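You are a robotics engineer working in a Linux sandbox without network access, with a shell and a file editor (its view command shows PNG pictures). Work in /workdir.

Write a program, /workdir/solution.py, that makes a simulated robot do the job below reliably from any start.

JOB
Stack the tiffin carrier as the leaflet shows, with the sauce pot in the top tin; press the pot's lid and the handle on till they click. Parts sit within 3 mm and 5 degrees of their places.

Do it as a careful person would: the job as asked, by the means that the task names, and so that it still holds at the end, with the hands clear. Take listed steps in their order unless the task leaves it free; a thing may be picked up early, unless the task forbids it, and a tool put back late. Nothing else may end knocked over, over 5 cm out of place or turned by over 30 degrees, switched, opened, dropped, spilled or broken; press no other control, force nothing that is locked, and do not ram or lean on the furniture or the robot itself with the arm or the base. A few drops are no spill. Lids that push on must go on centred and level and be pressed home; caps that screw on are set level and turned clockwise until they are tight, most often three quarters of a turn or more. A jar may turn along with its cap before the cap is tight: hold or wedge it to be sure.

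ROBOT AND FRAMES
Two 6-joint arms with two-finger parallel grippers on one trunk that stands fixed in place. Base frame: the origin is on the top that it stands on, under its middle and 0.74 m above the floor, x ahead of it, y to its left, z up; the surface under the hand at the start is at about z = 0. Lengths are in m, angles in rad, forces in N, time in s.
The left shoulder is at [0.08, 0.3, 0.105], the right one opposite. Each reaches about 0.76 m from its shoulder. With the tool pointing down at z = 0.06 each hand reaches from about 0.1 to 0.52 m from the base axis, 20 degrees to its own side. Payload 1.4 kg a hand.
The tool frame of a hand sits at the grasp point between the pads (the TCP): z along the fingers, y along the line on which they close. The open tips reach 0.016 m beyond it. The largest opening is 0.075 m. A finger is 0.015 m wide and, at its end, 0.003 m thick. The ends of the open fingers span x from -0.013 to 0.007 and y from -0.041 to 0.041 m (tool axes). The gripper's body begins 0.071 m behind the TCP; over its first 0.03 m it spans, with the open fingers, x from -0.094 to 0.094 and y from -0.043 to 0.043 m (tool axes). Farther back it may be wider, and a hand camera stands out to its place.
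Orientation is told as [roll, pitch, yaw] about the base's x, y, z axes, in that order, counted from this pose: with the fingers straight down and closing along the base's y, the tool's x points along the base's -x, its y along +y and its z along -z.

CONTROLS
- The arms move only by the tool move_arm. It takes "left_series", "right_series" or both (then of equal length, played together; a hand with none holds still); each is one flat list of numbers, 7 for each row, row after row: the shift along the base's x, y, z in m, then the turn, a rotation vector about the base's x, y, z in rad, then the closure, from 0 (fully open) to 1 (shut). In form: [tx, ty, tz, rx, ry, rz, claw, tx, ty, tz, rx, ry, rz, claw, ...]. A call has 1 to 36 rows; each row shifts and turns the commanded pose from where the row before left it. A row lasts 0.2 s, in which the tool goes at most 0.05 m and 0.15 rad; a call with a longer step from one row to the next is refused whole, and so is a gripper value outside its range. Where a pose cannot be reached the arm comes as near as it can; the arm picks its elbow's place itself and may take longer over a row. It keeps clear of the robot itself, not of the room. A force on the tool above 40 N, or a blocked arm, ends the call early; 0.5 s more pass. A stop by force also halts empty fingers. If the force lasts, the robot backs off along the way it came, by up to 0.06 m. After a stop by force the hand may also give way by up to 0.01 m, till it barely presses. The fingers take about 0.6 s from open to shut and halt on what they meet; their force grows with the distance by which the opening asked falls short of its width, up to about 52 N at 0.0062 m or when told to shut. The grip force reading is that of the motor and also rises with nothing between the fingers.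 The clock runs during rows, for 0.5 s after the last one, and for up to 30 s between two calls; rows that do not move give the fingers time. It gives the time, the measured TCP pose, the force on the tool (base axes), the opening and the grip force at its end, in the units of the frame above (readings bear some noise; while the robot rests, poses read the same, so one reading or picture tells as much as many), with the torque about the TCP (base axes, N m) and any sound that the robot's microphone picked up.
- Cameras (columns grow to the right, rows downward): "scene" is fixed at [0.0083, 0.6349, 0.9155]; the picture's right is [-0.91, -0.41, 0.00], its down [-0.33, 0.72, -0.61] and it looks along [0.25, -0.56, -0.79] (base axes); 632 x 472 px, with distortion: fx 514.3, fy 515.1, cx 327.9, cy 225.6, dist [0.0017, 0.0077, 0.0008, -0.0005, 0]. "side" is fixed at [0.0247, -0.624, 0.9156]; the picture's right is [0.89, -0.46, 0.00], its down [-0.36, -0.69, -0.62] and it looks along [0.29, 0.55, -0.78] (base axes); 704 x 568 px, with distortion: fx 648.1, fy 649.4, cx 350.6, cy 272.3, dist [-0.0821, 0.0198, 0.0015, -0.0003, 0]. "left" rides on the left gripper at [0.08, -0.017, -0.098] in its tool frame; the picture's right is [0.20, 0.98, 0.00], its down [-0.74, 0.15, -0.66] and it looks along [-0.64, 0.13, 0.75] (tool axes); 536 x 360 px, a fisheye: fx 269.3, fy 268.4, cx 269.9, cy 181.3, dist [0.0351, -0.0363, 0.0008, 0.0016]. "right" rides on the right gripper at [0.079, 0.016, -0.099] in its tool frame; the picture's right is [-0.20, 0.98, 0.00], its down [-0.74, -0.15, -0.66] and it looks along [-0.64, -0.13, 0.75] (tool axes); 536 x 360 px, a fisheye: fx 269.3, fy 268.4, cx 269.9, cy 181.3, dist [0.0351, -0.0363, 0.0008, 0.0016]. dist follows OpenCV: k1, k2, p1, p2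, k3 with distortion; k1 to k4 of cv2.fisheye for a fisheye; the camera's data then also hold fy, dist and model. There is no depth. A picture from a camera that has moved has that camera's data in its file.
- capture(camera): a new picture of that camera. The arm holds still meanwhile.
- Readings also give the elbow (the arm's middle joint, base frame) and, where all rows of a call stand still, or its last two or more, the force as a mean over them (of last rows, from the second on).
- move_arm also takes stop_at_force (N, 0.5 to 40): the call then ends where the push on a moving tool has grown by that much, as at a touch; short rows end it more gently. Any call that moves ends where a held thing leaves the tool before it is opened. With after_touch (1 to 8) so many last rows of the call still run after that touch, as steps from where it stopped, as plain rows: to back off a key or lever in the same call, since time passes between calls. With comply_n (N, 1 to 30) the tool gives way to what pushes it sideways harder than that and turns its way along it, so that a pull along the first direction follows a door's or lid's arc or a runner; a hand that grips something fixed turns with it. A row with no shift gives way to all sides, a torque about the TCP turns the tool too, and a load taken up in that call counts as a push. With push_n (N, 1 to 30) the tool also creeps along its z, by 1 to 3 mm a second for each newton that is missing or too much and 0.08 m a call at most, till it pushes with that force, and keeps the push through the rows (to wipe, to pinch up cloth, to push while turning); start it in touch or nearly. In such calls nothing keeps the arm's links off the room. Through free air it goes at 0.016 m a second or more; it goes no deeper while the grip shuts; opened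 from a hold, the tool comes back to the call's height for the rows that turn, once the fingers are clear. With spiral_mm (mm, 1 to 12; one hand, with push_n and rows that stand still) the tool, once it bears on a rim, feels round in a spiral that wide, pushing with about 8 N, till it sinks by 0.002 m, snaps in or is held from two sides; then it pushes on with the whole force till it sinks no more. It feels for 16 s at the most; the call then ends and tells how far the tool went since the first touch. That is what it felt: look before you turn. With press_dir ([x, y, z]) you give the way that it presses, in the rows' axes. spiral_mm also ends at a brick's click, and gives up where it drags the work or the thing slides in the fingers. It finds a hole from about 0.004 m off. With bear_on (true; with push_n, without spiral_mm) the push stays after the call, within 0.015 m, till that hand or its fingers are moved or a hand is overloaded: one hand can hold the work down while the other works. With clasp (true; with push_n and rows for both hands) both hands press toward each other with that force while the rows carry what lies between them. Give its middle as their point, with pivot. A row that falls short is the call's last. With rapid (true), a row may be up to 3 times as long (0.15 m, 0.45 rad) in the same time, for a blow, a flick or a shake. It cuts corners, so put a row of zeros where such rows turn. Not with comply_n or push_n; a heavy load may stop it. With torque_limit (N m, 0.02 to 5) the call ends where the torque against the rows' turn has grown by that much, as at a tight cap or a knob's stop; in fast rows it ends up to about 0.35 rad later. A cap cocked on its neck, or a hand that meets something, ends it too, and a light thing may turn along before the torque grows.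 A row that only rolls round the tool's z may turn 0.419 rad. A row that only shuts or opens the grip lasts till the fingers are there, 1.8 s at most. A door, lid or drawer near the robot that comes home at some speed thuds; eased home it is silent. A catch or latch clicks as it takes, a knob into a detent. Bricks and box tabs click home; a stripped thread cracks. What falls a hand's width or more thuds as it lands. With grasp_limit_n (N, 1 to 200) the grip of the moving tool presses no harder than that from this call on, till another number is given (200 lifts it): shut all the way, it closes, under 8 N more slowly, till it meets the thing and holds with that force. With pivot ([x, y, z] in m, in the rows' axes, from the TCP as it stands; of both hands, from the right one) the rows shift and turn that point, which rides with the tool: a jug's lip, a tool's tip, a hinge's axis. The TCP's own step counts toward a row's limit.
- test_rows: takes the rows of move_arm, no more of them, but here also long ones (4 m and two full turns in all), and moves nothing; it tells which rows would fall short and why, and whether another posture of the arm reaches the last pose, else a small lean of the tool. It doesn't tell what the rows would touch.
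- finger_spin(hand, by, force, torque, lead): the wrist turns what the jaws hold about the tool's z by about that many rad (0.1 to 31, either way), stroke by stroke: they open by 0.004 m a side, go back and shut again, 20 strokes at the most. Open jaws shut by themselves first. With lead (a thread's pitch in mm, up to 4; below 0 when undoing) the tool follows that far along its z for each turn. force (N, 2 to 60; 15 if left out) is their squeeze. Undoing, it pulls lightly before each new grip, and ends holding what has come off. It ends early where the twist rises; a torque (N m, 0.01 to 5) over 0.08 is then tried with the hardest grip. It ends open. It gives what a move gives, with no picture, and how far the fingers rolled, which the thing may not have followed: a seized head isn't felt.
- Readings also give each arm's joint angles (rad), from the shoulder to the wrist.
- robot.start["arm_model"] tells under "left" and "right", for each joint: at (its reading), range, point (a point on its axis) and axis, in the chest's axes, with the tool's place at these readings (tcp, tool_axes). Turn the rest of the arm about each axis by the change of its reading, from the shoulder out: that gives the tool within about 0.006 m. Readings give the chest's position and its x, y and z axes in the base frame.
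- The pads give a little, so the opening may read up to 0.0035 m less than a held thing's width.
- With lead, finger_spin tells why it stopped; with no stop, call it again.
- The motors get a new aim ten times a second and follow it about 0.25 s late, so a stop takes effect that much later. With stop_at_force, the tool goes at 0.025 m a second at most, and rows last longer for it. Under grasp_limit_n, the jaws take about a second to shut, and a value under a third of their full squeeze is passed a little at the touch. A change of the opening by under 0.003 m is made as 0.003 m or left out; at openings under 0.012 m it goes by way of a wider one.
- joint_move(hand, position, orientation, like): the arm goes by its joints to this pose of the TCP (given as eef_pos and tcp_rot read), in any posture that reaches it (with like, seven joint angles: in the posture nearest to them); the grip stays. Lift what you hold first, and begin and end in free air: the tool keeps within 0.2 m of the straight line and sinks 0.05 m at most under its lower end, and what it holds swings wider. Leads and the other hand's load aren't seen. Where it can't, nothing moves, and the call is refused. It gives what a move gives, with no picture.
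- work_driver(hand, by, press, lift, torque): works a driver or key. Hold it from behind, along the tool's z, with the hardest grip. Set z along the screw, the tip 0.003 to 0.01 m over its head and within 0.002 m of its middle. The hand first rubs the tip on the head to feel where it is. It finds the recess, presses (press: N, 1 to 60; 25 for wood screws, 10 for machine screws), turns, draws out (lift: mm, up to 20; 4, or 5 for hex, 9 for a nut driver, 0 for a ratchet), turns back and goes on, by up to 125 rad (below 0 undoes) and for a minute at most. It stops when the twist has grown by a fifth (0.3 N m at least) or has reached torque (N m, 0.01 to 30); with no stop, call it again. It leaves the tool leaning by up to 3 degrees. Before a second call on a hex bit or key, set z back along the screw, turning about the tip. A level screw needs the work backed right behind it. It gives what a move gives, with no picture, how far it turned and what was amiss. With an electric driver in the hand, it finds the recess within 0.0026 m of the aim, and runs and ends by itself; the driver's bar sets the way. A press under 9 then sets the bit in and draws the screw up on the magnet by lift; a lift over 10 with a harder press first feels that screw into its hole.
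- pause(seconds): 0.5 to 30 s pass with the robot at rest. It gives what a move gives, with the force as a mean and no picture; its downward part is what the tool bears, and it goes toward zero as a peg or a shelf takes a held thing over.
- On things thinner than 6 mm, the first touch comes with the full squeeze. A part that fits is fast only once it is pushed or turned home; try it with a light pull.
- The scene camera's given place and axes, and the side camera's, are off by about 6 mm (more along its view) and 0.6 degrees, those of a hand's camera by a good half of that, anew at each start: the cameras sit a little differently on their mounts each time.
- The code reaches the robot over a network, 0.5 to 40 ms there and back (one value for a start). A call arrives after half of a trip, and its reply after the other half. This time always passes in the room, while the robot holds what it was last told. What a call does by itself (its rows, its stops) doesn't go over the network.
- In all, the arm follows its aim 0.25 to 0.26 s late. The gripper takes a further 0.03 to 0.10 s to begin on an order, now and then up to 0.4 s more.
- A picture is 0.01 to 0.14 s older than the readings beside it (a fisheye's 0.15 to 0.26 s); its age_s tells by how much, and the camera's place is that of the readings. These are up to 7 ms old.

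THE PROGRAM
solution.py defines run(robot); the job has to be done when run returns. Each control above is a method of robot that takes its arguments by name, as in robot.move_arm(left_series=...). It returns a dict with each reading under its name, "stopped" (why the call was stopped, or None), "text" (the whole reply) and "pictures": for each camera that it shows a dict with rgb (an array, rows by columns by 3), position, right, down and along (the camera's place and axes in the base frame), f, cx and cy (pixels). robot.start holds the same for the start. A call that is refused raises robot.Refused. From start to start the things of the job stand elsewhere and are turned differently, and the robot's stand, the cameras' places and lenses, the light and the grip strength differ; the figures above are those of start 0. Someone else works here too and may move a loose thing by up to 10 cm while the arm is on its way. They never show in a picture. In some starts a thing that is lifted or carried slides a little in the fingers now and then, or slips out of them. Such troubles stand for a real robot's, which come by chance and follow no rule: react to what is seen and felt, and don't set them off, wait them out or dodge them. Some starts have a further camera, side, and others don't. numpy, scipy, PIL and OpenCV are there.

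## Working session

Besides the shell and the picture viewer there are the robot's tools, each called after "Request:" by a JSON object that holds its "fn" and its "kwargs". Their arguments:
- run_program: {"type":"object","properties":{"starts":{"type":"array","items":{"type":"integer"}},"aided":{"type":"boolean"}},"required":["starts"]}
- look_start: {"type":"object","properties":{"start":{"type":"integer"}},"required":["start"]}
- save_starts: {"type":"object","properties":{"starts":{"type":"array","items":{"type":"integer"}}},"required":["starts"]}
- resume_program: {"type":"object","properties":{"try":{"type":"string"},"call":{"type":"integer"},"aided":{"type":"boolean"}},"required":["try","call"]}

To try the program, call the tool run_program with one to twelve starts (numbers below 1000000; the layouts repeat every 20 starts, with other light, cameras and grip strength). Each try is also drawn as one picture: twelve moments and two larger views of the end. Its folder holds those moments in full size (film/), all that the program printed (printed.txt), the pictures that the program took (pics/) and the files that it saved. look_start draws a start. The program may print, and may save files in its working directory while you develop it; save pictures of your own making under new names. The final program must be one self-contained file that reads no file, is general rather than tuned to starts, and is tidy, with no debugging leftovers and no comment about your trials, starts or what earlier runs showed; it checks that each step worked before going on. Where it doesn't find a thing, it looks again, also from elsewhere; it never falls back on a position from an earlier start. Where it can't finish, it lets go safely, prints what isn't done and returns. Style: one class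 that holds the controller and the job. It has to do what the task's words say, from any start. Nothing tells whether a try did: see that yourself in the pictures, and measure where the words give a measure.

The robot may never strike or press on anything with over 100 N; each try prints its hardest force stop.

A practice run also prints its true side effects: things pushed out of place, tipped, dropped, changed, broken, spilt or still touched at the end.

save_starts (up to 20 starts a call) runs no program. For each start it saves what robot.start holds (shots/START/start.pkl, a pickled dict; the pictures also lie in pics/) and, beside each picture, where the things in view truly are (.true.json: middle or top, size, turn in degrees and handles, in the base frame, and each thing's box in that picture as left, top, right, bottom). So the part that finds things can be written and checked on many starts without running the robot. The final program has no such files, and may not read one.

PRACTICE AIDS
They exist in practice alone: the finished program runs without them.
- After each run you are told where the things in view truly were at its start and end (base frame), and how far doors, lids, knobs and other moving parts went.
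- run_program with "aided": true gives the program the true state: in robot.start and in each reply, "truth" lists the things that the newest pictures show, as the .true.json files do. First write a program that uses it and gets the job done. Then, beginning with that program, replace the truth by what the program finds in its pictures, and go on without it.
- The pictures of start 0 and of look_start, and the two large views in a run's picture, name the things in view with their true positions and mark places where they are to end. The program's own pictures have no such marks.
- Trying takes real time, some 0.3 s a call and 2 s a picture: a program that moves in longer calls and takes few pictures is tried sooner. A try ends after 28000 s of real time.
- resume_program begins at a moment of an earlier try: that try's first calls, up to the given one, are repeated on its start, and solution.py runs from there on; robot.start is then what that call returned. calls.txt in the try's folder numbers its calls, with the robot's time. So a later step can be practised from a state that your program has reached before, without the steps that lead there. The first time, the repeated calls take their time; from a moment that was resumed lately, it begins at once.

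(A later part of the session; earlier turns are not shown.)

View /workdir/v/a.png

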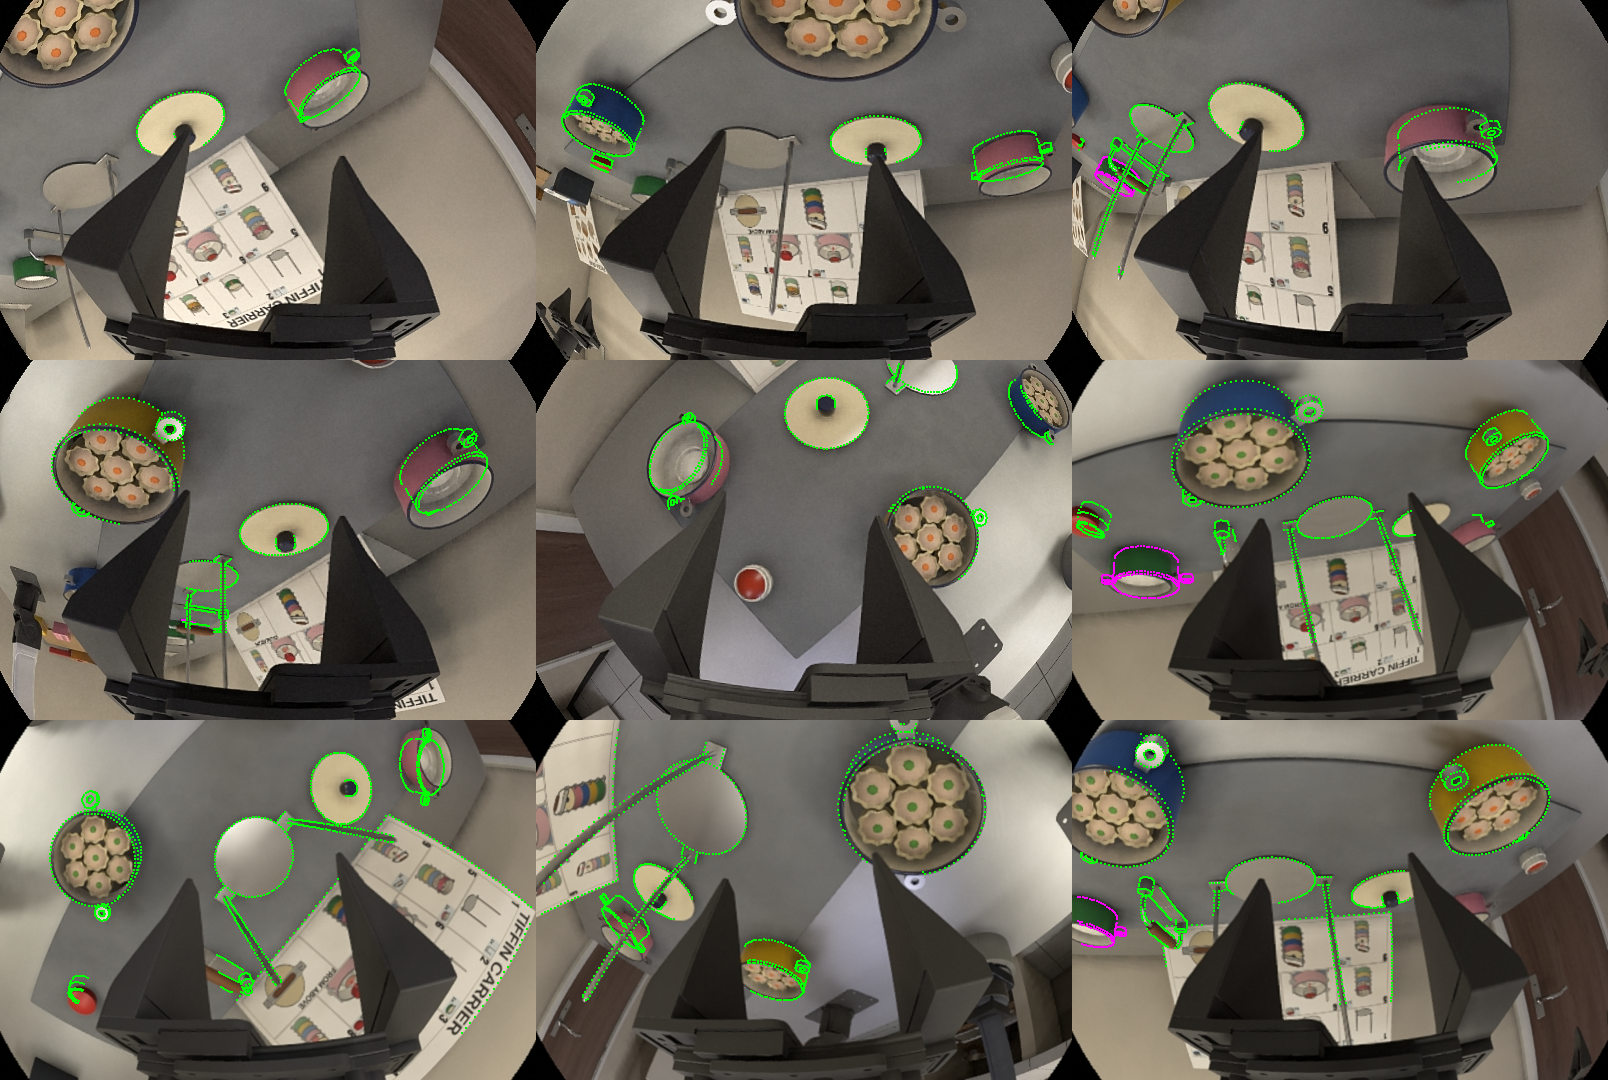

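```bash
cd /workdir && ls && wc -l src/* && cat build.sh && cat src/a_geo.py
```

```text
base.py
build.sh
cal.py
cam.py
crop.py
e1.py
e2.py
e3.py
em.py
job.py
kin.py
leaf.py
mont.py
off.py
otest.py
pics
prof.py
runs
shots
solution.py
src
start0
t.py
tab.py
v
  365 src/a_geo.py
  355 src/b_see.py
  129 src/c_find.py
   12 src/d_plan.py
  861 total
#!/bin/bash
# build.sh [debug module]: joins the sources
cd /workdir; cat src/[a-z]_*.py > job.py; cat job.py $1 > solution.py
"""Stacks the tiffin carrier: four tins, sauce pot, pot lid, cover and handle.

Outlines of the parts are fitted to the camera pictures. One Kalman filter holds the poses of
the parts together with the errors of the arms and cameras, so every look also calibrates.
Poses are 4 x 4 matrices; a part's own frame lies in the middle of its underside.
"""
import itertools

import cv2
import numpy as np
from scipy.spatial import ConvexHull
from scipy.spatial.transform import Rotation

MM = 0.001
DEG = np.pi / 180
UP = np.array([0.0, 0.0, 1.0])


# ---------------------------------------------------------------- poses (all take batches)

def pose(step):
    """The pose for a shift and a rotation vector."""
    step = np.asarray(step, float)
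    out = shift(step[..., :3])
    turns = Rotation.from_rotvec(step[..., 3:].reshape(-1, 3)).as_matrix()
    out[..., :3, :3] = turns.reshape(step.shape[:-1] + (3, 3))
    return out


def step_of(T):
    """The shift and the rotation vector of a pose."""
    turn = Rotation.from_matrix(T[..., :3, :3].reshape(-1, 3, 3)).as_rotvec()
    return np.concatenate([T[..., :3, 3], turn.reshape(T.shape[:-2] + (3,))], -1)


def shift(by):
    by = np.asarray(by, float)
    out = np.zeros(by.shape[:-1] + (4, 4)) + np.eye(4)
    out[..., :3, 3] = by
    return out


def spin(axis, angle):
    i, j = {'x': (1, 2), 'y': (2, 0), 'z': (0, 1)}[axis]
    out = np.zeros(np.shape(angle) + (4, 4)) + np.eye(4)
    out[..., i, i] = out[..., j, j] = np.cos(angle)
    out[..., j, i] = np.sin(angle)
    out[..., i, j] = -out[..., j, i]
    return out


def inv(T):
    return np.linalg.inv(T)


def turned(T, vectors):
    return vectors @ np.swapaxes(T[..., :3, :3], -1, -2)


def placed(T, points):
    return turned(T, points) + T[..., None, :3, 3]


def unit(v):
    return v / (np.linalg.norm(v, axis=-1, keepdims=True) + 1e-12)


def gap_between(A, B):
    """The shift and the turn, in base axes, that take pose A to pose B."""
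    return np.concatenate([B[..., :3, 3] - A[..., :3, 3], step_of(B @ inv(A))[..., 3:]], -1)


def moved(T, step):
    """Pose T shifted and turned about its own origin, in base axes."""
    step = np.asarray(step, float)
    out = pose(step) @ T
    out[..., :3, 3] = T[..., :3, 3] + step[..., :3]
    return out


def tilt_of(T):
    return np.arccos(np.clip(T[..., 2, 2], -1, 1))


def yaw_of(T):
    return np.arctan2(T[..., 1, 0], T[..., 0, 0])


def spread(across, upward, tilt, yaw):
    """A covariance from standard deviations in mm and degrees."""
    return np.diag(np.square([across * MM, across * MM, upward * MM,
                              tilt * DEG, tilt * DEG, yaw * DEG]))


# ---------------------------------------------------------------- arms and cameras

SIDE = {'left': 1, 'right': -1}
OTHER = {'left': 'right', 'right': 'left'}
UPPER_ARM, FOREARM, FOREARM_BEND, WRIST = 0.264, 0.2522, 0.2402, 0.074
TCP_FROM_WRIST = np.array([0.044, 0.0, 0.1663])
JOINT_LOW = np.array([-2.58, -1.536, 0.035, -1.536, -1.536, -2.059])
JOINT_HIGH = np.array([2.58, 2.059, 3.054, 1.536, 1.536, 2.059])
FINGERS_DOWN = spin('y', np.pi)
OPEN = 0.075


def arm_root(hand):
    return np.array([0.06, 0.3 * SIDE[hand], 0.105])


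def arm_links(hand, q):
    """Poses of upper arm, forearm, wrist and tool for joint angles q."""
    upper = shift(arm_root(hand)) @ spin('z', q[..., 0]) @ shift([0.02, 0, 0]) @ spin('y', q[..., 1])
    fore = upper @ shift(UP * UPPER_ARM) @ spin('y', q[..., 2] - FOREARM_BEND)
    wrist = fore @ shift(UP * FOREARM) @ spin('y', q[..., 3] + FOREARM_BEND) @ shift(UP * WRIST)
    return upper, fore, wrist, wrist @ spin('x', q[..., 4]) @ spin('z', q[..., 5]) @ shift(TCP_FROM_WRIST)


def tool_at(hand, q):
    return arm_links(hand, q)[3]


def joints_for(hand, T):
    """Joint angles for a tool pose; out of reach they lie beyond the elbow's range."""
    w = T[..., :3, 3] - T[..., :3, :3] @ TCP_FROM_WRIST - arm_root(hand)
    swing = np.arctan2(w[..., 1], w[..., 0])
    M = spin('z', -swing) @ T
    pitch = (np.arctan2(M[..., 0, 2], M[..., 2, 2]) + 0.5) % (2 * np.pi) - 0.5
    r = np.hypot(w[..., 0], w[..., 1]) - 0.02 - WRIST * np.sin(pitch)
    z = w[..., 2] - WRIST * np.cos(pitch)
    c = (r * r + z * z - UPPER_ARM ** 2 - FOREARM ** 2) / (2 * UPPER_ARM * FOREARM)
    bend = np.arccos(np.clip(c, -1, 1))
    shoulder = np.arctan2(r, z) - np.arctan2(FOREARM * np.sin(bend), UPPER_ARM + FOREARM * np.cos(bend))
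    elbow = np.where(c < 0.98, bend + FOREARM_BEND, -1.0)
    return np.stack([swing, shoulder, elbow, pitch - shoulder - elbow,
                     -np.arcsin(np.clip(M[..., 1, 2], -1, 1)),
                     np.arctan2(M[..., 1, 0], M[..., 1, 1])], -1)


def joint_room(q):
    """How far the nearest joint is from its stop; the wrist's yaw keeps off its singular ends."""
    room = np.minimum(q - JOINT_LOW, JOINT_HIGH - q)
    return (room - [0, 0, 0, 0, 0.2, 0]).min(-1)


def pixels(lens, points):
    """Where points, given in a camera's axes, fall in its picture."""
    x, y, z = np.moveaxis(points, -1, 0)
    k = lens['dist']
    if lens['model'] == 'fisheye':
        r = np.hypot(x, y) + 1e-12
        angle = np.minimum(np.arctan2(r, z), 1.3)
        a2 = angle * angle
        scale = angle * (1 + a2 * (k[0] + a2 * (k[1] + a2 * (k[2] + a2 * k[3])))) / r
        u, v = x * scale, y * scale
    else:
        z = np.maximum(z, np.hypot(x, y) / 1.3 + 1e-9)
        x, y = x / z, y / z
        r2 = x * x + y * y
        scale = 1 + r2 * (k[0] + r2 * (k[1] + r2 * k[4]))
        u = x * scale + 2 * k[2] * x * y + k[3] * (r2 + 2 * x * x)
        v = y * scale + k[2] * (r2 + 2 * y * y) + 2 * k[3] * x * y
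    return np.stack([lens['f'] * u + lens['cx'], lens['fy'] * v + lens['cy']], -1)


def in_picture(lens, uv, border=4):
    rows, columns = lens['rgb'].shape[:2]
    inside = ((uv >= border) & (uv < np.array([columns, rows]) - 1 - border)).all(-1)
    if lens['model'] == 'fisheye':
        inside &= np.hypot(uv[..., 0] - lens['cx'], uv[..., 1] - lens['cy']) < lens['f'] - border
    return inside


def camera_pose(lens):
    T = shift(lens['position'])
    T[:3, :3] = Rotation.from_matrix(np.array([lens['right'], lens['down'], lens['along']]).T).as_matrix()
    return T


# ---------------------------------------------------------------- shapes (sizes in mm)

def circle(count):
    a = np.linspace(0, 2 * np.pi, count, endpoint=False)
    return np.stack([np.cos(a), np.sin(a), 0 * a], 1)


def solid(corners):
    """A convex body as the planes that bound it."""
    planes = ConvexHull(np.array(corners, float) * MM).equations
    return planes[np.unique(planes.round(5), axis=0, return_index=True)[1]]


def box(xs, ys, zs):
    return solid(list(itertools.product(xs, ys, zs)))


def drum(radius, low, high, x=0):
    return solid([p * radius + [x, 0, z] for p in circle(16 if radius > 12 else 8) for z in (low, high)])


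def depth_outside(planes, points):
    return (points @ planes[:, :3].T + planes[:, 3]).max(-1)


def hides(planes, eye, points, grow):
    """Whether a convex body, grown by so much, lies between the eye and each point."""
    start = planes[:, :3] @ eye + planes[:, 3] - grow
    slope = (points - eye) @ planes[:, :3].T + 1e-12
    crossing = -start / slope
    enter = np.where(slope < 0, crossing, 0).max(-1).clip(0)
    return enter < np.where(slope > 0, crossing, 1).min(-1).clip(None, 1)


def edge(points, tangents, outward, cue, tube=0.0, faces=None, show='always'):
    """Samples of an edge. With tube, the two flanks of a round bar along it are meant; with
    faces, it shows only as a 'contour', or only as a 'crease', between those two normals."""
    return dict(points=points * MM, tangents=tangents, outward=outward, cue=cue,
                tube=np.reshape(tube, (-1, 1)) * MM, faces=faces, show=show,
                pitch=np.linalg.norm(points[1] - points[0]) * MM)


def hoop(radius, z, cue='any', x=0, show='always', face=1, tube=0.0):
    out = circle(int(np.clip(1.6 * radius + 8, 12, 80)))
    return edge(out * radius + [x, 0, z], np.cross(UP, out), out, cue, tube, (out, UP * face), show)


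def bar(start, end, radius, cue='any', end_radius=None):
    start, end = np.array(start, float), np.array(end, float)
    count = int(np.clip(np.linalg.norm(end - start) / 3.5, 3, 44))
    t = (np.arange(count)[:, None] + 0.5) / count
    along = np.tile(unit(end - start), (count, 1))
    tube = radius + t * ((end_radius or radius) - radius)
    return edge(start + t * (end - start), along, np.cross(along, unit(np.ones(3))), cue, tube)


def can(radius, low, high, cue, x=0, crease='any'):
    """The outline of an upright cylinder."""
    return [hoop(radius, low, cue, x, 'contour', -1), hoop(radius, high, cue, x, 'contour'),
            bar([x, 0, low], [x, 0, high], radius, cue)] + (
                [hoop(radius, high, crease, x, 'crease')] if crease else [])


def outline(edges, eye):
    """Points, tangents, outward directions, cues and spacings of edges, as seen from the eye."""
    found = []
    for e in edges:
        points, sight = e['points'], unit(eye - e['points'])
        flanks = [(points, e['outward'], e['cue'])]
        keep = np.ones(len(points), bool)
        if e['tube'].any():
            side = unit(np.cross(e['tangents'], sight))
            flanks = [(points + sign * side * e['tube'], sign * side, e['cue']) for sign in (1, -1)]
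            keep = np.abs((e['tangents'] * sight).sum(1)) < 0.97
        elif e['show'] != 'always':
            first, second = [(normal * sight).sum(1) > 0 for normal in e['faces']]
            keep = first != second if e['show'] == 'contour' else first & second
            flanks = [(points, e['faces'][0] + e['faces'][1], e['cue'])]
        for at, outward, cue in flanks:
            count = keep.sum()
            found.append((at[keep], e['tangents'][keep], outward[keep],
                          np.full(count, cue, object), np.full(count, e['pitch'])))
    return [np.concatenate(column) for column in zip(*found)]


def studs(*rings):
    """Points round circles (radius, z, x), which stand for a carried part's skin."""
    return np.vstack([circle(max(6, int(r / 1.7))) * r + [x, 0, z] for r, z, x in rings]) * MM


ROD_X, ROD_TOP, BOARD = 68, 209 * MM, 8 * MM
ENDS = (-ROD_X, ROD_X)
TINS = ('green', 'yellow', 'blue', 'pink')
# Hue in degrees, its tolerance, and the least and most chroma of each paint.
PAINTS = {'green': (159, 22, 0.22, 2), 'yellow': (81, 11, 0.5, 2), 'blue': (243, 20, 0.3, 2),
          'pink': (16, 15, 0.16, 0.5), 'red': (39, 11, 0.45, 2), 'wood': (59, 10, 0.22, 0.7),
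          'cream': (76, 16, 0.1, 0.3)}


def tin_shape(colour):
    eyelets = [e for x in ENDS for e in can(9.5, 28, 36, 'any', x) + [hoop(3.8, 36, 'any', x)]]
    body = [hoop(53.6, 43.3, 'dark', tube=1.8), bar([0, 0, 6], [0, 0, 41], 55, colour),
            hoop(54.8, 3.8, colour, 0, 'contour', -1)]
    return dict(edges=body + eyelets, body=body, marks=eyelets, paint=colour, turn=np.pi,
                solids=[drum(55, 2, 44)] + [drum(9.5, 28, 36, x) for x in ENDS],
                skin=studs((53, 0, 0), (55, 22, 0), (55, 45, 0), *[(9.5, 30, x) for x in ENDS]),
                patch=np.array([[55, y, z] for y in (-14, 0, 14) for z in (12, 22)]) * MM)


def handle_shape():
    edges = [bar([-30, 0, 48], [30, 0, 48], 8.9, 'wood')]
    edges += [bar([-55, y, 3], [55, y, 3], 0) for y in (-13, 13)]
    for s in (-1, 1):
        wire = [[44 * s, 0, 48], [55 * s, 0, 48], [63 * s, 0, 43], [68 * s, 0, 33], [68 * s, 0, 17]]
        edges += [bar(a, b, 2.7) for a, b in zip(wire, wire[1:])] + can(9.5, 0, 16, 'any', ROD_X * s)
        edges += [bar([30 * s, 0, 48], [43 * s, 0, 48], 8.9, 'wood', 5.8)]
    wood = solid([[x, 9 * c, 48 + 9 * s] for x in (-40, 40) for c, s, _ in circle(8)])
    return dict(edges=edges, paint='wood', turn=np.pi,
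                solids=[wood, box((-57, 57), (-13, 13), (0, 3))] + [drum(9.5, 0, 16, x) for x in ENDS],
                bulk=[box((-77, 77), (-11, 11), (0, 55))],
                skin=studs(*[(11, z, x) for x in range(-68, 69, 17) for z in (0, 50)]),
                patch=np.array([[x, 0, 48] for x in (-25, -12, 0, 12, 25)]) * MM)


def frame_shape():
    disc = [hoop(56, 3.4)]
    rods = [bar([x, 0, 8], [x, 0, 203], 2.9) for x in ENDS]
    tips = [bar([x, 0, 203], [x, 0, 209], 2.9, 'any', 1.2) for x in ENDS]
    tabs = [bar([58 * s, y, 3.4], [77 * s, y, 3.4], 0) for s in (-1, 1) for y in (-10, 10)]
    return dict(edges=disc + rods + tips + tabs, body=disc, turn=np.pi,
                solids=[drum(3, 0, 209, x) for x in ENDS] + [drum(56, 0, 3)])


def leaflet_shape():
    corners = [[0, -210, 0], [0, 210, 0], [150, 210, 260], [150, -210, 260]]
    edges = [bar(corners[i], corners[i - 1], 0) for i in range(4)]
    return dict(edges=edges, turn=2 * np.pi, solids=[solid(corners + [[193, y, 0] for y in (-210, 210)])])


def top_patch(radius, z):
    return (circle(6) * radius + [0, 0, z]) * MM


SHAPES = {colour: tin_shape(colour) for colour in TINS}
SHAPES.update(
    handle=handle_shape(), frame=frame_shape(), leaflet=leaflet_shape(),
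    pot=dict(edges=[hoop(18, 27), hoop(20.8, 26.7), hoop(22.6, 16.3), hoop(18, 23, 'red'),
                    bar([0, 0, 4], [0, 0, 16], 22.5), hoop(22, 2.5, 'any', 0, 'contour', -1)],
             paint='red', solids=[drum(22.5, 1, 16), drum(20.5, 16, 27)], hollow=(18, 27),
             skin=studs((22, 0, 0), (22, 27, 0)), patch=top_patch(6, 23)),
    lid=dict(edges=can(24.4, 0, 14.2, 'red', crease=None), paint='red', solids=[drum(24.4, 0, 15)],
             skin=studs((24.5, 0, 0), (24.5, 16, 0)), patch=top_patch(17, 15)),
    cover=dict(edges=[hoop(55, 6.6, 'cream', 0, 'contour'), hoop(55, 5, 'cream', 0, 'contour', -1),
                      bar([0, 0, 11], [0, 0, 25], 11.5, 'dark'), hoop(11.5, 26, 'dark', 0, 'contour')],
               paint='cream', solids=[drum(55, 3, 7), drum(11.5, 7, 28)],
               skin=studs((55, 0, 0), (11, 28, 0)), patch=top_patch(36, 7)))
SHAPES['pink']['hollow'] = (51, 44)


def hand_solids(gap):
    """Fingers, rail and motor of a gripper with this opening, in its tool frame."""
    blade = [(7, 0, 16), (-9, 0, 16), (7, 3, 16), (-9, 3, 16), (12, 0, -68), (12, 32, -68), (12, 32, -54),
             (-55, 0, -45), (-55, 0, -68), (-55, 32, -68)]
    heel = [(-50, 0, -42), (-50, 0, -76), (-50, 32, -76), (-94, 0, -57), (-94, 0, -76), (-94, 32, -76)]
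    fingers = [solid([(x, s * (y + gap / MM / 2), z) for x, y, z in piece])
               for s in (-1, 1) for piece in (blade, heel)]
    return fingers + [box((-94, 12), (-49, 49), (-98, -65)), drum(31, -215, -95, -44)]


def hand_balls(hand, gap):
    """Balls (x, y, z, radius) that cover a gripper and its camera, in its tool frame."""
    finger = [(2, 1, 12, 4), (-6, 1, 12, 4), (2, 2, 2, 6), (-9, 2, 2, 6), (3, 3, -10, 7), (-14, 3, -10, 7),
              (3, 6, -24, 9), (-22, 6, -24, 9), (0, 10, -40, 12), (-20, 10, -40, 12), (-40, 8, -40, 11),
              (0, 18, -60, 16), (-28, 18, -60, 16), (-56, 16, -62, 16), (-82, 14, -68, 15)]
    balls = [(x, s * (y + gap / MM / 2), z, r) for s in (-1, 1) for x, y, z, r in finger]
    balls += [(x, y, -82, 20) for x in (-78, -53, -28, -4) for y in (-32, 0, 32)]
    balls += [(-44, 0, z, 33) for z in (-115, -145, -175, -200)] + [(-82, 0, -108, 20)]
    balls += [(x, -0.18 * x * SIDE[hand], -127, 14) for x in (0, 20, 40, 60)]
    return np.array(balls + [(88, -18 * SIDE[hand], -118, 25)]) * MM


# Balls that cover upper arm, forearm and wrist, each in its link's frame.
LINK_BALLS = [np.array([(0, 0, z, 50) for z in (0, 66, 132, 198, 264)]) * MM,
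              np.array([(-45, 0, 30, 48), (-40, 0, 90, 40), (-25, 0, 145, 38), (-12, 0, 200, 38),
                        (0, 0, 252, 45)]) * MM,
              np.array([(-72, 0, 0, 46), (-35, 0, -45, 40)]) * MM]
```

```bash
cd /workdir && cat src/b_see.py
```

```text
class TiffinJob:
    """The controller of both arms and the job that it does."""

    def __init__(self, robot):
        self.robot = robot
        self.reading = robot.start
        self.lenses = dict(robot.start['pictures'])
        self.random = np.random.default_rng(0)
        self.aim = {hand: self.read_tool(hand) for hand in SIDE}
        self.mount = {hand: inv(self.aim[hand]) @ camera_pose(self.lenses[hand]) for hand in SIDE}
        self.opening = dict.fromkeys(SIDE, OPEN)
        self.holder = {}
        self.done = []
        self.balance = {}
        self.value, self.index, self.cov = {}, {}, np.zeros((0, 0))
        for camera in self.lenses:
            if camera in SIDE:
                self.believe((camera, 'root'), np.zeros(6), spread(10, 7, 0.8, 0.3))
                self.believe((camera, 'joints'), np.zeros(6), np.diag(np.square([.7, 1, 1.5, 3, 2, 3])) * DEG ** 2)
                self.believe((camera, 'mount'), np.zeros(6), spread(3.5, 3.5, 0.4, 0.4))
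                self.believe((camera, 'play'), np.zeros(6), self.play(camera))
            else:
                self.believe((camera, 'mount'), np.zeros(6), spread(6, 10, 0.7, 0.7))
        for camera, picture in self.lenses.items():
            self.balance[camera] = self.grey_of(picture)

    # ------------------------------------------------------------ what is believed

    def believe(self, key, value, cov):
        """Sets six numbers of the filter afresh: a part's pose, or errors of an arm or camera."""
        if key not in self.index:
            self.index[key] = len(self.cov) + np.arange(6)
            self.cov = np.pad(self.cov, (0, 6))
        at = self.index[key]
        self.value[key] = value
        self.cov[at, :] = self.cov[:, at] = 0
        self.doubt(key, cov)

    def doubt(self, key, cov):
        self.cov[np.ix_(self.index[key], self.index[key])] += cov

    def play(self, hand):
        return spread(1.3, 1.3, 0.4, 0.4) if hand in self.holder.values() else spread(0.6, 0.6, 0.15, 0.15)

    def age_play(self, hand, travel):
        """The play that was measured in an arm's joints holds only near where it was measured."""
        key, kept = (hand, 'play'), 0.95 * np.exp(-travel / 0.15)
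        self.value[key] = self.value[key] * kept
        self.cov[self.index[key], :] *= kept
        self.cov[:, self.index[key]] *= kept
        self.doubt(key, (1 - kept ** 2) * self.play(hand))

    def read_tool(self, hand):
        T = shift(self.reading[hand + '_eef_pos'])
        T[:3, :3] = Rotation.from_euler('xyz', self.reading[hand + '_tcp_rot']).as_matrix()
        return T @ FINGERS_DOWN

    def joints(self, hand):
        return joints_for(hand, self.read_tool(hand))

    def root_error(self, hand):
        return shift(arm_root(hand)) @ pose(self.value[hand, 'root']) @ shift(-arm_root(hand))

    def tool(self, hand, q=None):
        """Where the tool truly is at joint readings q (the present ones if left out)."""
        q = self.joints(hand) if q is None else q
        arm = tool_at(hand, q + self.value[hand, 'joints'])
        return self.root_error(hand) @ arm @ pose(self.value[hand, 'play'])

    def joints_to(self, hand, T):
        """The joint readings at which the tool truly is at T."""
        arm = inv(self.root_error(hand)) @ T @ inv(pose(self.value[hand, 'play']))
        return joints_for(hand, arm) - self.value[hand, 'joints']

    def camera_on_tool(self, hand):
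        return pose(self.value[hand, 'mount']) @ self.mount[hand]

    def camera(self, camera):
        if camera in SIDE:
            return self.tool(camera) @ self.camera_on_tool(camera)
        return camera_pose(self.lenses[camera]) @ pose(self.value[camera, 'mount'])

    def part(self, name):
        if name in self.holder:
            return self.tool(self.holder[name]) @ self.value[name]
        return self.value[name]

    def known(self):
        return [name for name in SHAPES if name in self.value]

    def nudge(self, key, by):
        self.value[key] = self.value[key] @ pose(by) if key in SHAPES else self.value[key] + by

    def linearise(self, camera, name):
        """A part's pose in a camera's axes (the base's for None), and its slope in the filter."""
        def relative():
            return inv(self.camera(camera)) @ self.part(name) if camera else self.part(name)
        T = relative()
        slope = np.zeros((6, len(self.cov)))
        for key in list(self.value):
            if key == name or (key not in SHAPES and key[0] in (camera, self.holder.get(name))):
                kept = self.value[key]
                for column, by in zip(self.index[key], np.eye(6) * 1e-5):
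                    self.nudge(key, by)
                    slope[:, column] = step_of(inv(T) @ relative()) / 1e-5
                    self.value[key] = kept
        return T, slope

    def fuse(self, camera, name, seen, weight, slack=None):
        """Takes in a measured pose with its weight matrix; returns how surprising it was."""
        before, change, surprise = dict(self.value), np.zeros(len(self.cov)), 0.0
        for turn in range(3):
            T, slope = self.linearise(camera, name)
            slope = weight @ slope
            miss = weight @ step_of(inv(T) @ seen) + slope @ change
            scatter = slope @ self.cov @ slope.T + np.eye(len(weight))
            if turn == 0:
                surprise = miss @ np.linalg.solve(scatter, miss)
                if surprise > 30 and slack is not None:
                    self.doubt(name, slack)
                    scatter = slope @ self.cov @ slope.T + np.eye(len(weight))
            gain = np.linalg.solve(scatter, slope @ self.cov).T
            change = gain @ miss
            self.value = dict(before)
            for key in before:
                self.nudge(key, change[self.index[key]])
        self.cov = self.cov - gain @ scatter @ gain.T
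        self.cov = (self.cov + self.cov.T) / 2
        return surprise

    # ------------------------------------------------------------ pictures

    def grey_of(self, picture):
        """The colour of the grey work top in a picture."""
        spots = np.array([[x, y, 0] for x in np.arange(0.15, 0.55, 0.01) for y in np.arange(-0.5, 0.5, 0.01)])
        uv = pixels(picture, placed(inv(camera_pose(picture)), spots))
        uv = uv[in_picture(picture, uv)].astype(int)
        rgb = picture['rgb'][uv[:, 1], uv[:, 0]] + 5.0
        rgb = rgb[rgb.mean(1) > 0.7 * np.median(rgb.mean(1))]
        return np.median(rgb / rgb.mean(1, keepdims=True), 0)

    def prepare(self, camera, picture):
        """Adds brightness and colour channels and their slopes to a picture."""
        rgb = cv2.GaussianBlur((picture['rgb'] / self.balance[camera]).astype(np.float32), (0, 0), 0.6)
        opponent = np.array([[1 / 3, .707, .408], [1 / 3, -.707, .408], [1 / 3, 0, -.816]], np.float32)
        channels = rgb @ opponent
        channels /= max(np.percentile(channels[..., 0], 60), 20)
        smooth = cv2.GaussianBlur(channels, (0, 0), 0.6)
        return dict(picture, camera=camera, channels=channels, maps={},
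                    chroma=cv2.GaussianBlur(np.log(rgb + 10) @ opponent[:, 1:], (0, 0), 1.0),
                    slopes=[cv2.Sobel(smooth, -1, dx, 1 - dx, ksize=1) / 2 for dx in (1, 0)])

    def snap(self, camera):
        self.settle()
        return self.prepare(camera, self.robot.capture(camera=camera)['pictures'][camera])

    @staticmethod
    def response(change, cue):
        """How much a change of the channels, going outward, looks like an edge of this kind."""
        if cue == 'any':
            return np.sqrt(np.square(change).sum(-1))
        if cue == 'dark':
            return change[..., 0]
        hue = PAINTS[cue][0] * DEG
        fading = -change[..., 1] * float(np.cos(hue)) - change[..., 2] * float(np.sin(hue))
        return fading * (2.0 if cue in ('cream', 'pink', 'wood') else 1.3)

    def edge_map(self, view, cue, blur):
        """Edge strength for each of 16 outward directions, blurred by so many pixels."""
        if (cue, blur) not in view['maps']:
            if blur:
                maps = [cv2.GaussianBlur(m, (0, 0), blur) for m in self.edge_map(view, cue, 0)]
            else:
                dx, dy = view['slopes']
                ways = [self.response(dx * float(c) + dy * float(s), cue) for c, s, _ in circle(16)[:8]]
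                ways += [way if cue == 'any' else -way for way in ways]
                maps = [np.maximum(ways[i] - np.abs(ways[i - 4]), 0) for i in range(16)]
                maps = [m / (m + 0.03) for m in maps]
            view['maps'][cue, blur] = np.array(maps)
        return view['maps'][cue, blur]

    @staticmethod
    def painted(view, paint, uv):
        hue, width, least, most = PAINTS[paint]
        inside = in_picture(view, uv, 1)
        u, v = np.moveaxis(np.where(inside[..., None], uv + 0.5, 0).astype(int), -1, 0)
        a, b = np.moveaxis(view['chroma'][v, u], -1, 0)
        off = (np.arctan2(b, a) / DEG - hue + 180) % 360 - 180
        return inside & (np.abs(off) < width) & (np.hypot(a, b) > least) & (np.hypot(a, b) < most)

    def hidden_by(self, name, T, eye, points, grow):
        eye, points = placed(inv(T), eye[None])[0], placed(inv(T), points)
        hidden = np.any([hides(planes, eye, points, grow) for planes in SHAPES[name]['solids']], 0)
        if 'hollow' in SHAPES[name] and eye[2] > SHAPES[name]['hollow'][1] * MM:
            radius, top = np.array(SHAPES[name]['hollow']) * MM
            through = eye + (points - eye) * ((top - eye[2]) / (points[:, 2] - eye[2] - 1e-9))[:, None]
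            hidden &= np.maximum(np.hypot(*through.T[:2]), np.hypot(*points.T[:2]) - 0.5 * MM) > radius
        return hidden

    def hidden_by_arm(self, hand, q, eye, points, own):
        back = inv(self.tool(hand, q))
        near, far = placed(back, eye[None])[0], placed(back, points)
        gap = self.reading[hand + '_finger_gap']
        hidden = np.any([hides(planes, near, far, 1.5 * MM) for planes in hand_solids(gap)], 0)
        balls = self.arm_balls(hand, q)
        balls = balls[-sum(map(len, LINK_BALLS)) - (0 if own else 5):]
        ray = points - eye
        t = ((balls[:, :3] - eye) @ ray.T / np.square(ray).sum(1)).clip(0, 1)
        miss = np.linalg.norm(eye + t[..., None] * ray - balls[:, None, :3], axis=2)
        return hidden | (miss < 0.85 * balls[:, 3:]).any(0)

    def visible(self, view, name, T, points):
        """Which points of a part, at pose T in the camera's axes, nothing known stands before."""
        camera = self.camera(view['camera'])
        eye, spots = camera[:3, 3], placed(camera @ T, points)
        hidden = ~in_picture(view, pixels(view, placed(T, points)))
        hidden |= self.hidden_by(name, camera @ T, eye, spots, -0.8 * MM)
        for other in self.known():
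            if other != name:
                hidden |= self.hidden_by(other, self.part(other), eye, spots, 0.7 * MM)
        for hand in SIDE:
            hidden |= self.hidden_by_arm(hand, self.joints(hand), eye, spots, hand == view['camera'])
        return ~hidden

    def samples(self, view, name, T, which='edges'):
        """The visible edge samples of a part, with their outward normals in the picture."""
        points, tangents, outward, cues, pitch = outline(SHAPES[name][which], inv(T)[:3, 3])
        uv = pixels(view, placed(T, points))
        along, out = [(pixels(view, placed(T, points + 1e-4 * way)) - uv) / 1e-4 for way in (tangents, outward)]
        normals = unit(along[:, ::-1] * [1, -1])
        normals *= np.where((normals * out).sum(1) < 0, -1, 1)[:, None]
        weights = np.minimum(np.linalg.norm(along, axis=1) * pitch / 3, 1.5)
        keep = self.visible(view, name, T, points)
        return dict(points=points[keep], normals=normals[keep], cues=cues[keep], weights=weights[keep],
                    share=weights[keep].sum() / weights.sum())

    def edge_score(self, view, seen, poses, blur):
        """The mean edge strength under the samples, for each of many poses of their part."""
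        rows, columns = view['rgb'].shape[:2]
        uv = (pixels(view, placed(poses, seen['points']).astype(np.float32)) + 0.5).astype(int)
        u, v = uv[..., 0].clip(0, columns - 1), uv[..., 1].clip(0, rows - 1)
        way = np.round(np.arctan2(*seen['normals'].T[::-1]) * 8 / np.pi).astype(int) % 16
        total = np.zeros(len(poses))
        for cue in set(seen['cues']):
            k = seen['cues'] == cue
            total += self.edge_map(view, cue, blur)[way[k], v[:, k], u[:, k]] @ seen['weights'][k]
        return total / (seen['weights'].sum() + 3)

    def align(self, view, name, T, cov, which):
        """Searches round pose T, as far as cov allows, for the best match of the outline."""
        root, best = np.linalg.cholesky(cov), np.zeros((1, 6))
        seen = self.samples(view, name, T, which)
        if len(seen['points']) < 12:
            return T
        reach = np.abs(pixels(view, placed(T @ pose(root.T), seen['points']))
                       - pixels(view, placed(T, seen['points']))).mean(1).max()
        size = 1.2
        for turn in range(6):
            draws = self.random.normal(size=(2500 if turn == 0 and reach > 3 else 700, 6)) * size
            draws = np.vstack([best, best[self.random.integers(len(best), size=len(draws))] + draws])
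            blur = 4 if reach * size > 8 else 2 if reach * size > 2.5 else 1 if reach * size > 0.8 else 0
            score = self.edge_score(view, seen, T @ pose(draws @ root.T), blur)
            best = draws[np.argsort(0.002 * np.square(draws).sum(1) / (1 + blur) - score)[:24]]
            size *= 0.5
            if reach * size < 0.25:
                break
            if reach > 6 and turn == 2:
                again = self.samples(view, name, T @ pose(root @ best[0]), which)
                seen = again if len(again['points']) >= 12 else seen
        return T @ pose(root @ best[0])

    def match(self, view, seen, T, reach):
        """For each sample, the offset of the strongest edge along its normal, and its strength."""
        uv, normals = pixels(view, placed(T, seen['points'])), seen['normals']
        offsets = np.arange(-reach - 1, reach + 1.01, 0.25)
        line = uv[:, None] + normals[:, None] * offsets[:, None]
        profile = sum(cv2.remap(view['channels'], (line + k * normals[:, None, ::-1] * [1, -1]).astype(np.float32),
                                None, cv2.INTER_LINEAR, borderMode=cv2.BORDER_REPLICATE) for k in (-1, 0, 1)) / 3
        change, offsets = (profile[:, 6:] - profile[:, :-6]) / 1.5, offsets[3:-3]
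        strength = np.zeros(change.shape[:2])
        for cue in set(seen['cues']):
            strength[seen['cues'] == cue] = self.response(change[seen['cues'] == cue], cue)
        left, middle, right = strength[:, :-2], strength[:, 1:-1], strength[:, 2:]
        peaks = np.where((middle >= left) & (middle > right), middle, 0).clip(0)
        at = np.arange(len(uv)), (np.sqrt(peaks) * np.exp(-0.5 * (offsets[1:-1] / reach) ** 2)).argmax(1)
        bend = np.minimum(left[at] - 2 * middle[at] + right[at], -1e-6)
        return offsets[1:-1][at[1]] + (0.125 * (left[at] - right[at]) / bend).clip(-0.2, 0.2), peaks[at]

    def refine(self, view, name, T, cov, which='edges'):
        """Fits the outline to a fraction of a pixel. Gives the pose, its weight matrix, the share
        of the visible outline that lies on an edge and the share that is visible."""
        start, prior = T, inv(cov)
        for reach in (2.5, 2.0, 1.5):
            seen = self.samples(view, name, T, which)
            if len(seen['points']) < 12:
                return None
            offset, strength = self.match(view, seen, T, reach)
            uv = pixels(view, placed(T @ pose(np.vstack([np.zeros(6), np.eye(6) * 1e-5])), seen['points']))
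            slope = ((uv[1:] - uv[0]) * seen['normals']).sum(2).T / 1e-5
            trust = seen['weights'] * strength ** 2 / (strength ** 2 + 0.03 ** 2) / 0.6 ** 2
            change = np.zeros(6)
            for _ in range(5):
                weights = trust / (1 + np.square((offset - slope @ change) / (0.3 * reach))) ** 2
                information, pull = slope.T @ (slope * weights[:, None]), slope.T @ (weights * offset)
                change = np.linalg.solve(information + prior, pull - prior @ step_of(inv(start) @ T))
            last, T = T, T @ pose(change)
        on_edge = (np.abs(offset - slope @ change) < 0.9) & (strength > 0.018)
        floor = spread(0.2, 0.2, 0.2, 0.2)
        sizes, ways = np.linalg.eigh(np.sqrt(floor) @ information @ np.sqrt(floor))
        sizes, ways = sizes[sizes > 1e-3], ways[:, sizes > 1e-3]
        free = ways @ (ways.T @ np.sqrt(floor) @ (pull - information @ change) / sizes)
        return dict(pose=T, measured=last @ pose(change + np.sqrt(floor) @ free),
                    weight=np.sqrt(sizes / (1 + sizes))[:, None] * ways.T @ inv(np.sqrt(floor)),
                    support=on_edge @ seen['weights'] / (seen['weights'].sum() + 2), share=seen['share'],
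                    length=seen['weights'].sum())

    def paint_share(self, view, name, T):
        """The share of the part's visible colour patch that has its colour."""
        shape = SHAPES[name]
        if 'paint' not in shape:
            return 1.0
        eye = inv(T)[:3, 3]
        patch = shape['patch'] + unit(eye - shape['patch']) * (10 * MM if name == 'handle' else 0)
        if name != 'handle':
            patch = placed(spin('z', np.arctan2(eye[1], eye[0])), patch)
        patch = patch[self.visible(view, name, T, patch)]
        if len(patch) < 2 or (name in TINS and np.hypot(*eye[:2]) < 0.055 + 0.2 * eye[2]):
            return 1.0
        return self.painted(view, shape['paint'], pixels(view, placed(T, patch))).mean()

    def convincing(self, view, name, fit):
        return (fit is not None and fit['length'] > 12 and fit['support'] > 0.6
                and self.paint_share(view, name, fit['pose']) > 0.3)

    def track(self, view, name, slack=None, least=0.25):
        """Measures a part near where it is believed to be; slack is how far it may have moved."""
        T, slope = self.linearise(view['camera'], name)
        if self.samples(view, name, T)['share'] < least:
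            return None
        near = 2 * slope @ self.cov @ slope.T + spread(0.7, 0.7, 0.7, 0.7)
        fits = []
        for cov in [near] + ([] if slack is None else [near + slack]):
            fit = self.refine(view, name, self.align(view, name, T, cov, 'edges'), cov)
            if self.convincing(view, name, fit):
                fits.append(fit)
                if fit['support'] > 0.85 and name not in self.holder:
                    break
        if not fits:
            return False
        fit = fits[-1] if fits[-1]['support'] > fits[0]['support'] + 0.02 else fits[0]
        fit['surprise'] = self.fuse(view['camera'], name, fit['measured'], fit['weight'],
                                    spread(2, 2, 2, 2) if slack is None else slack)
        return fit
```

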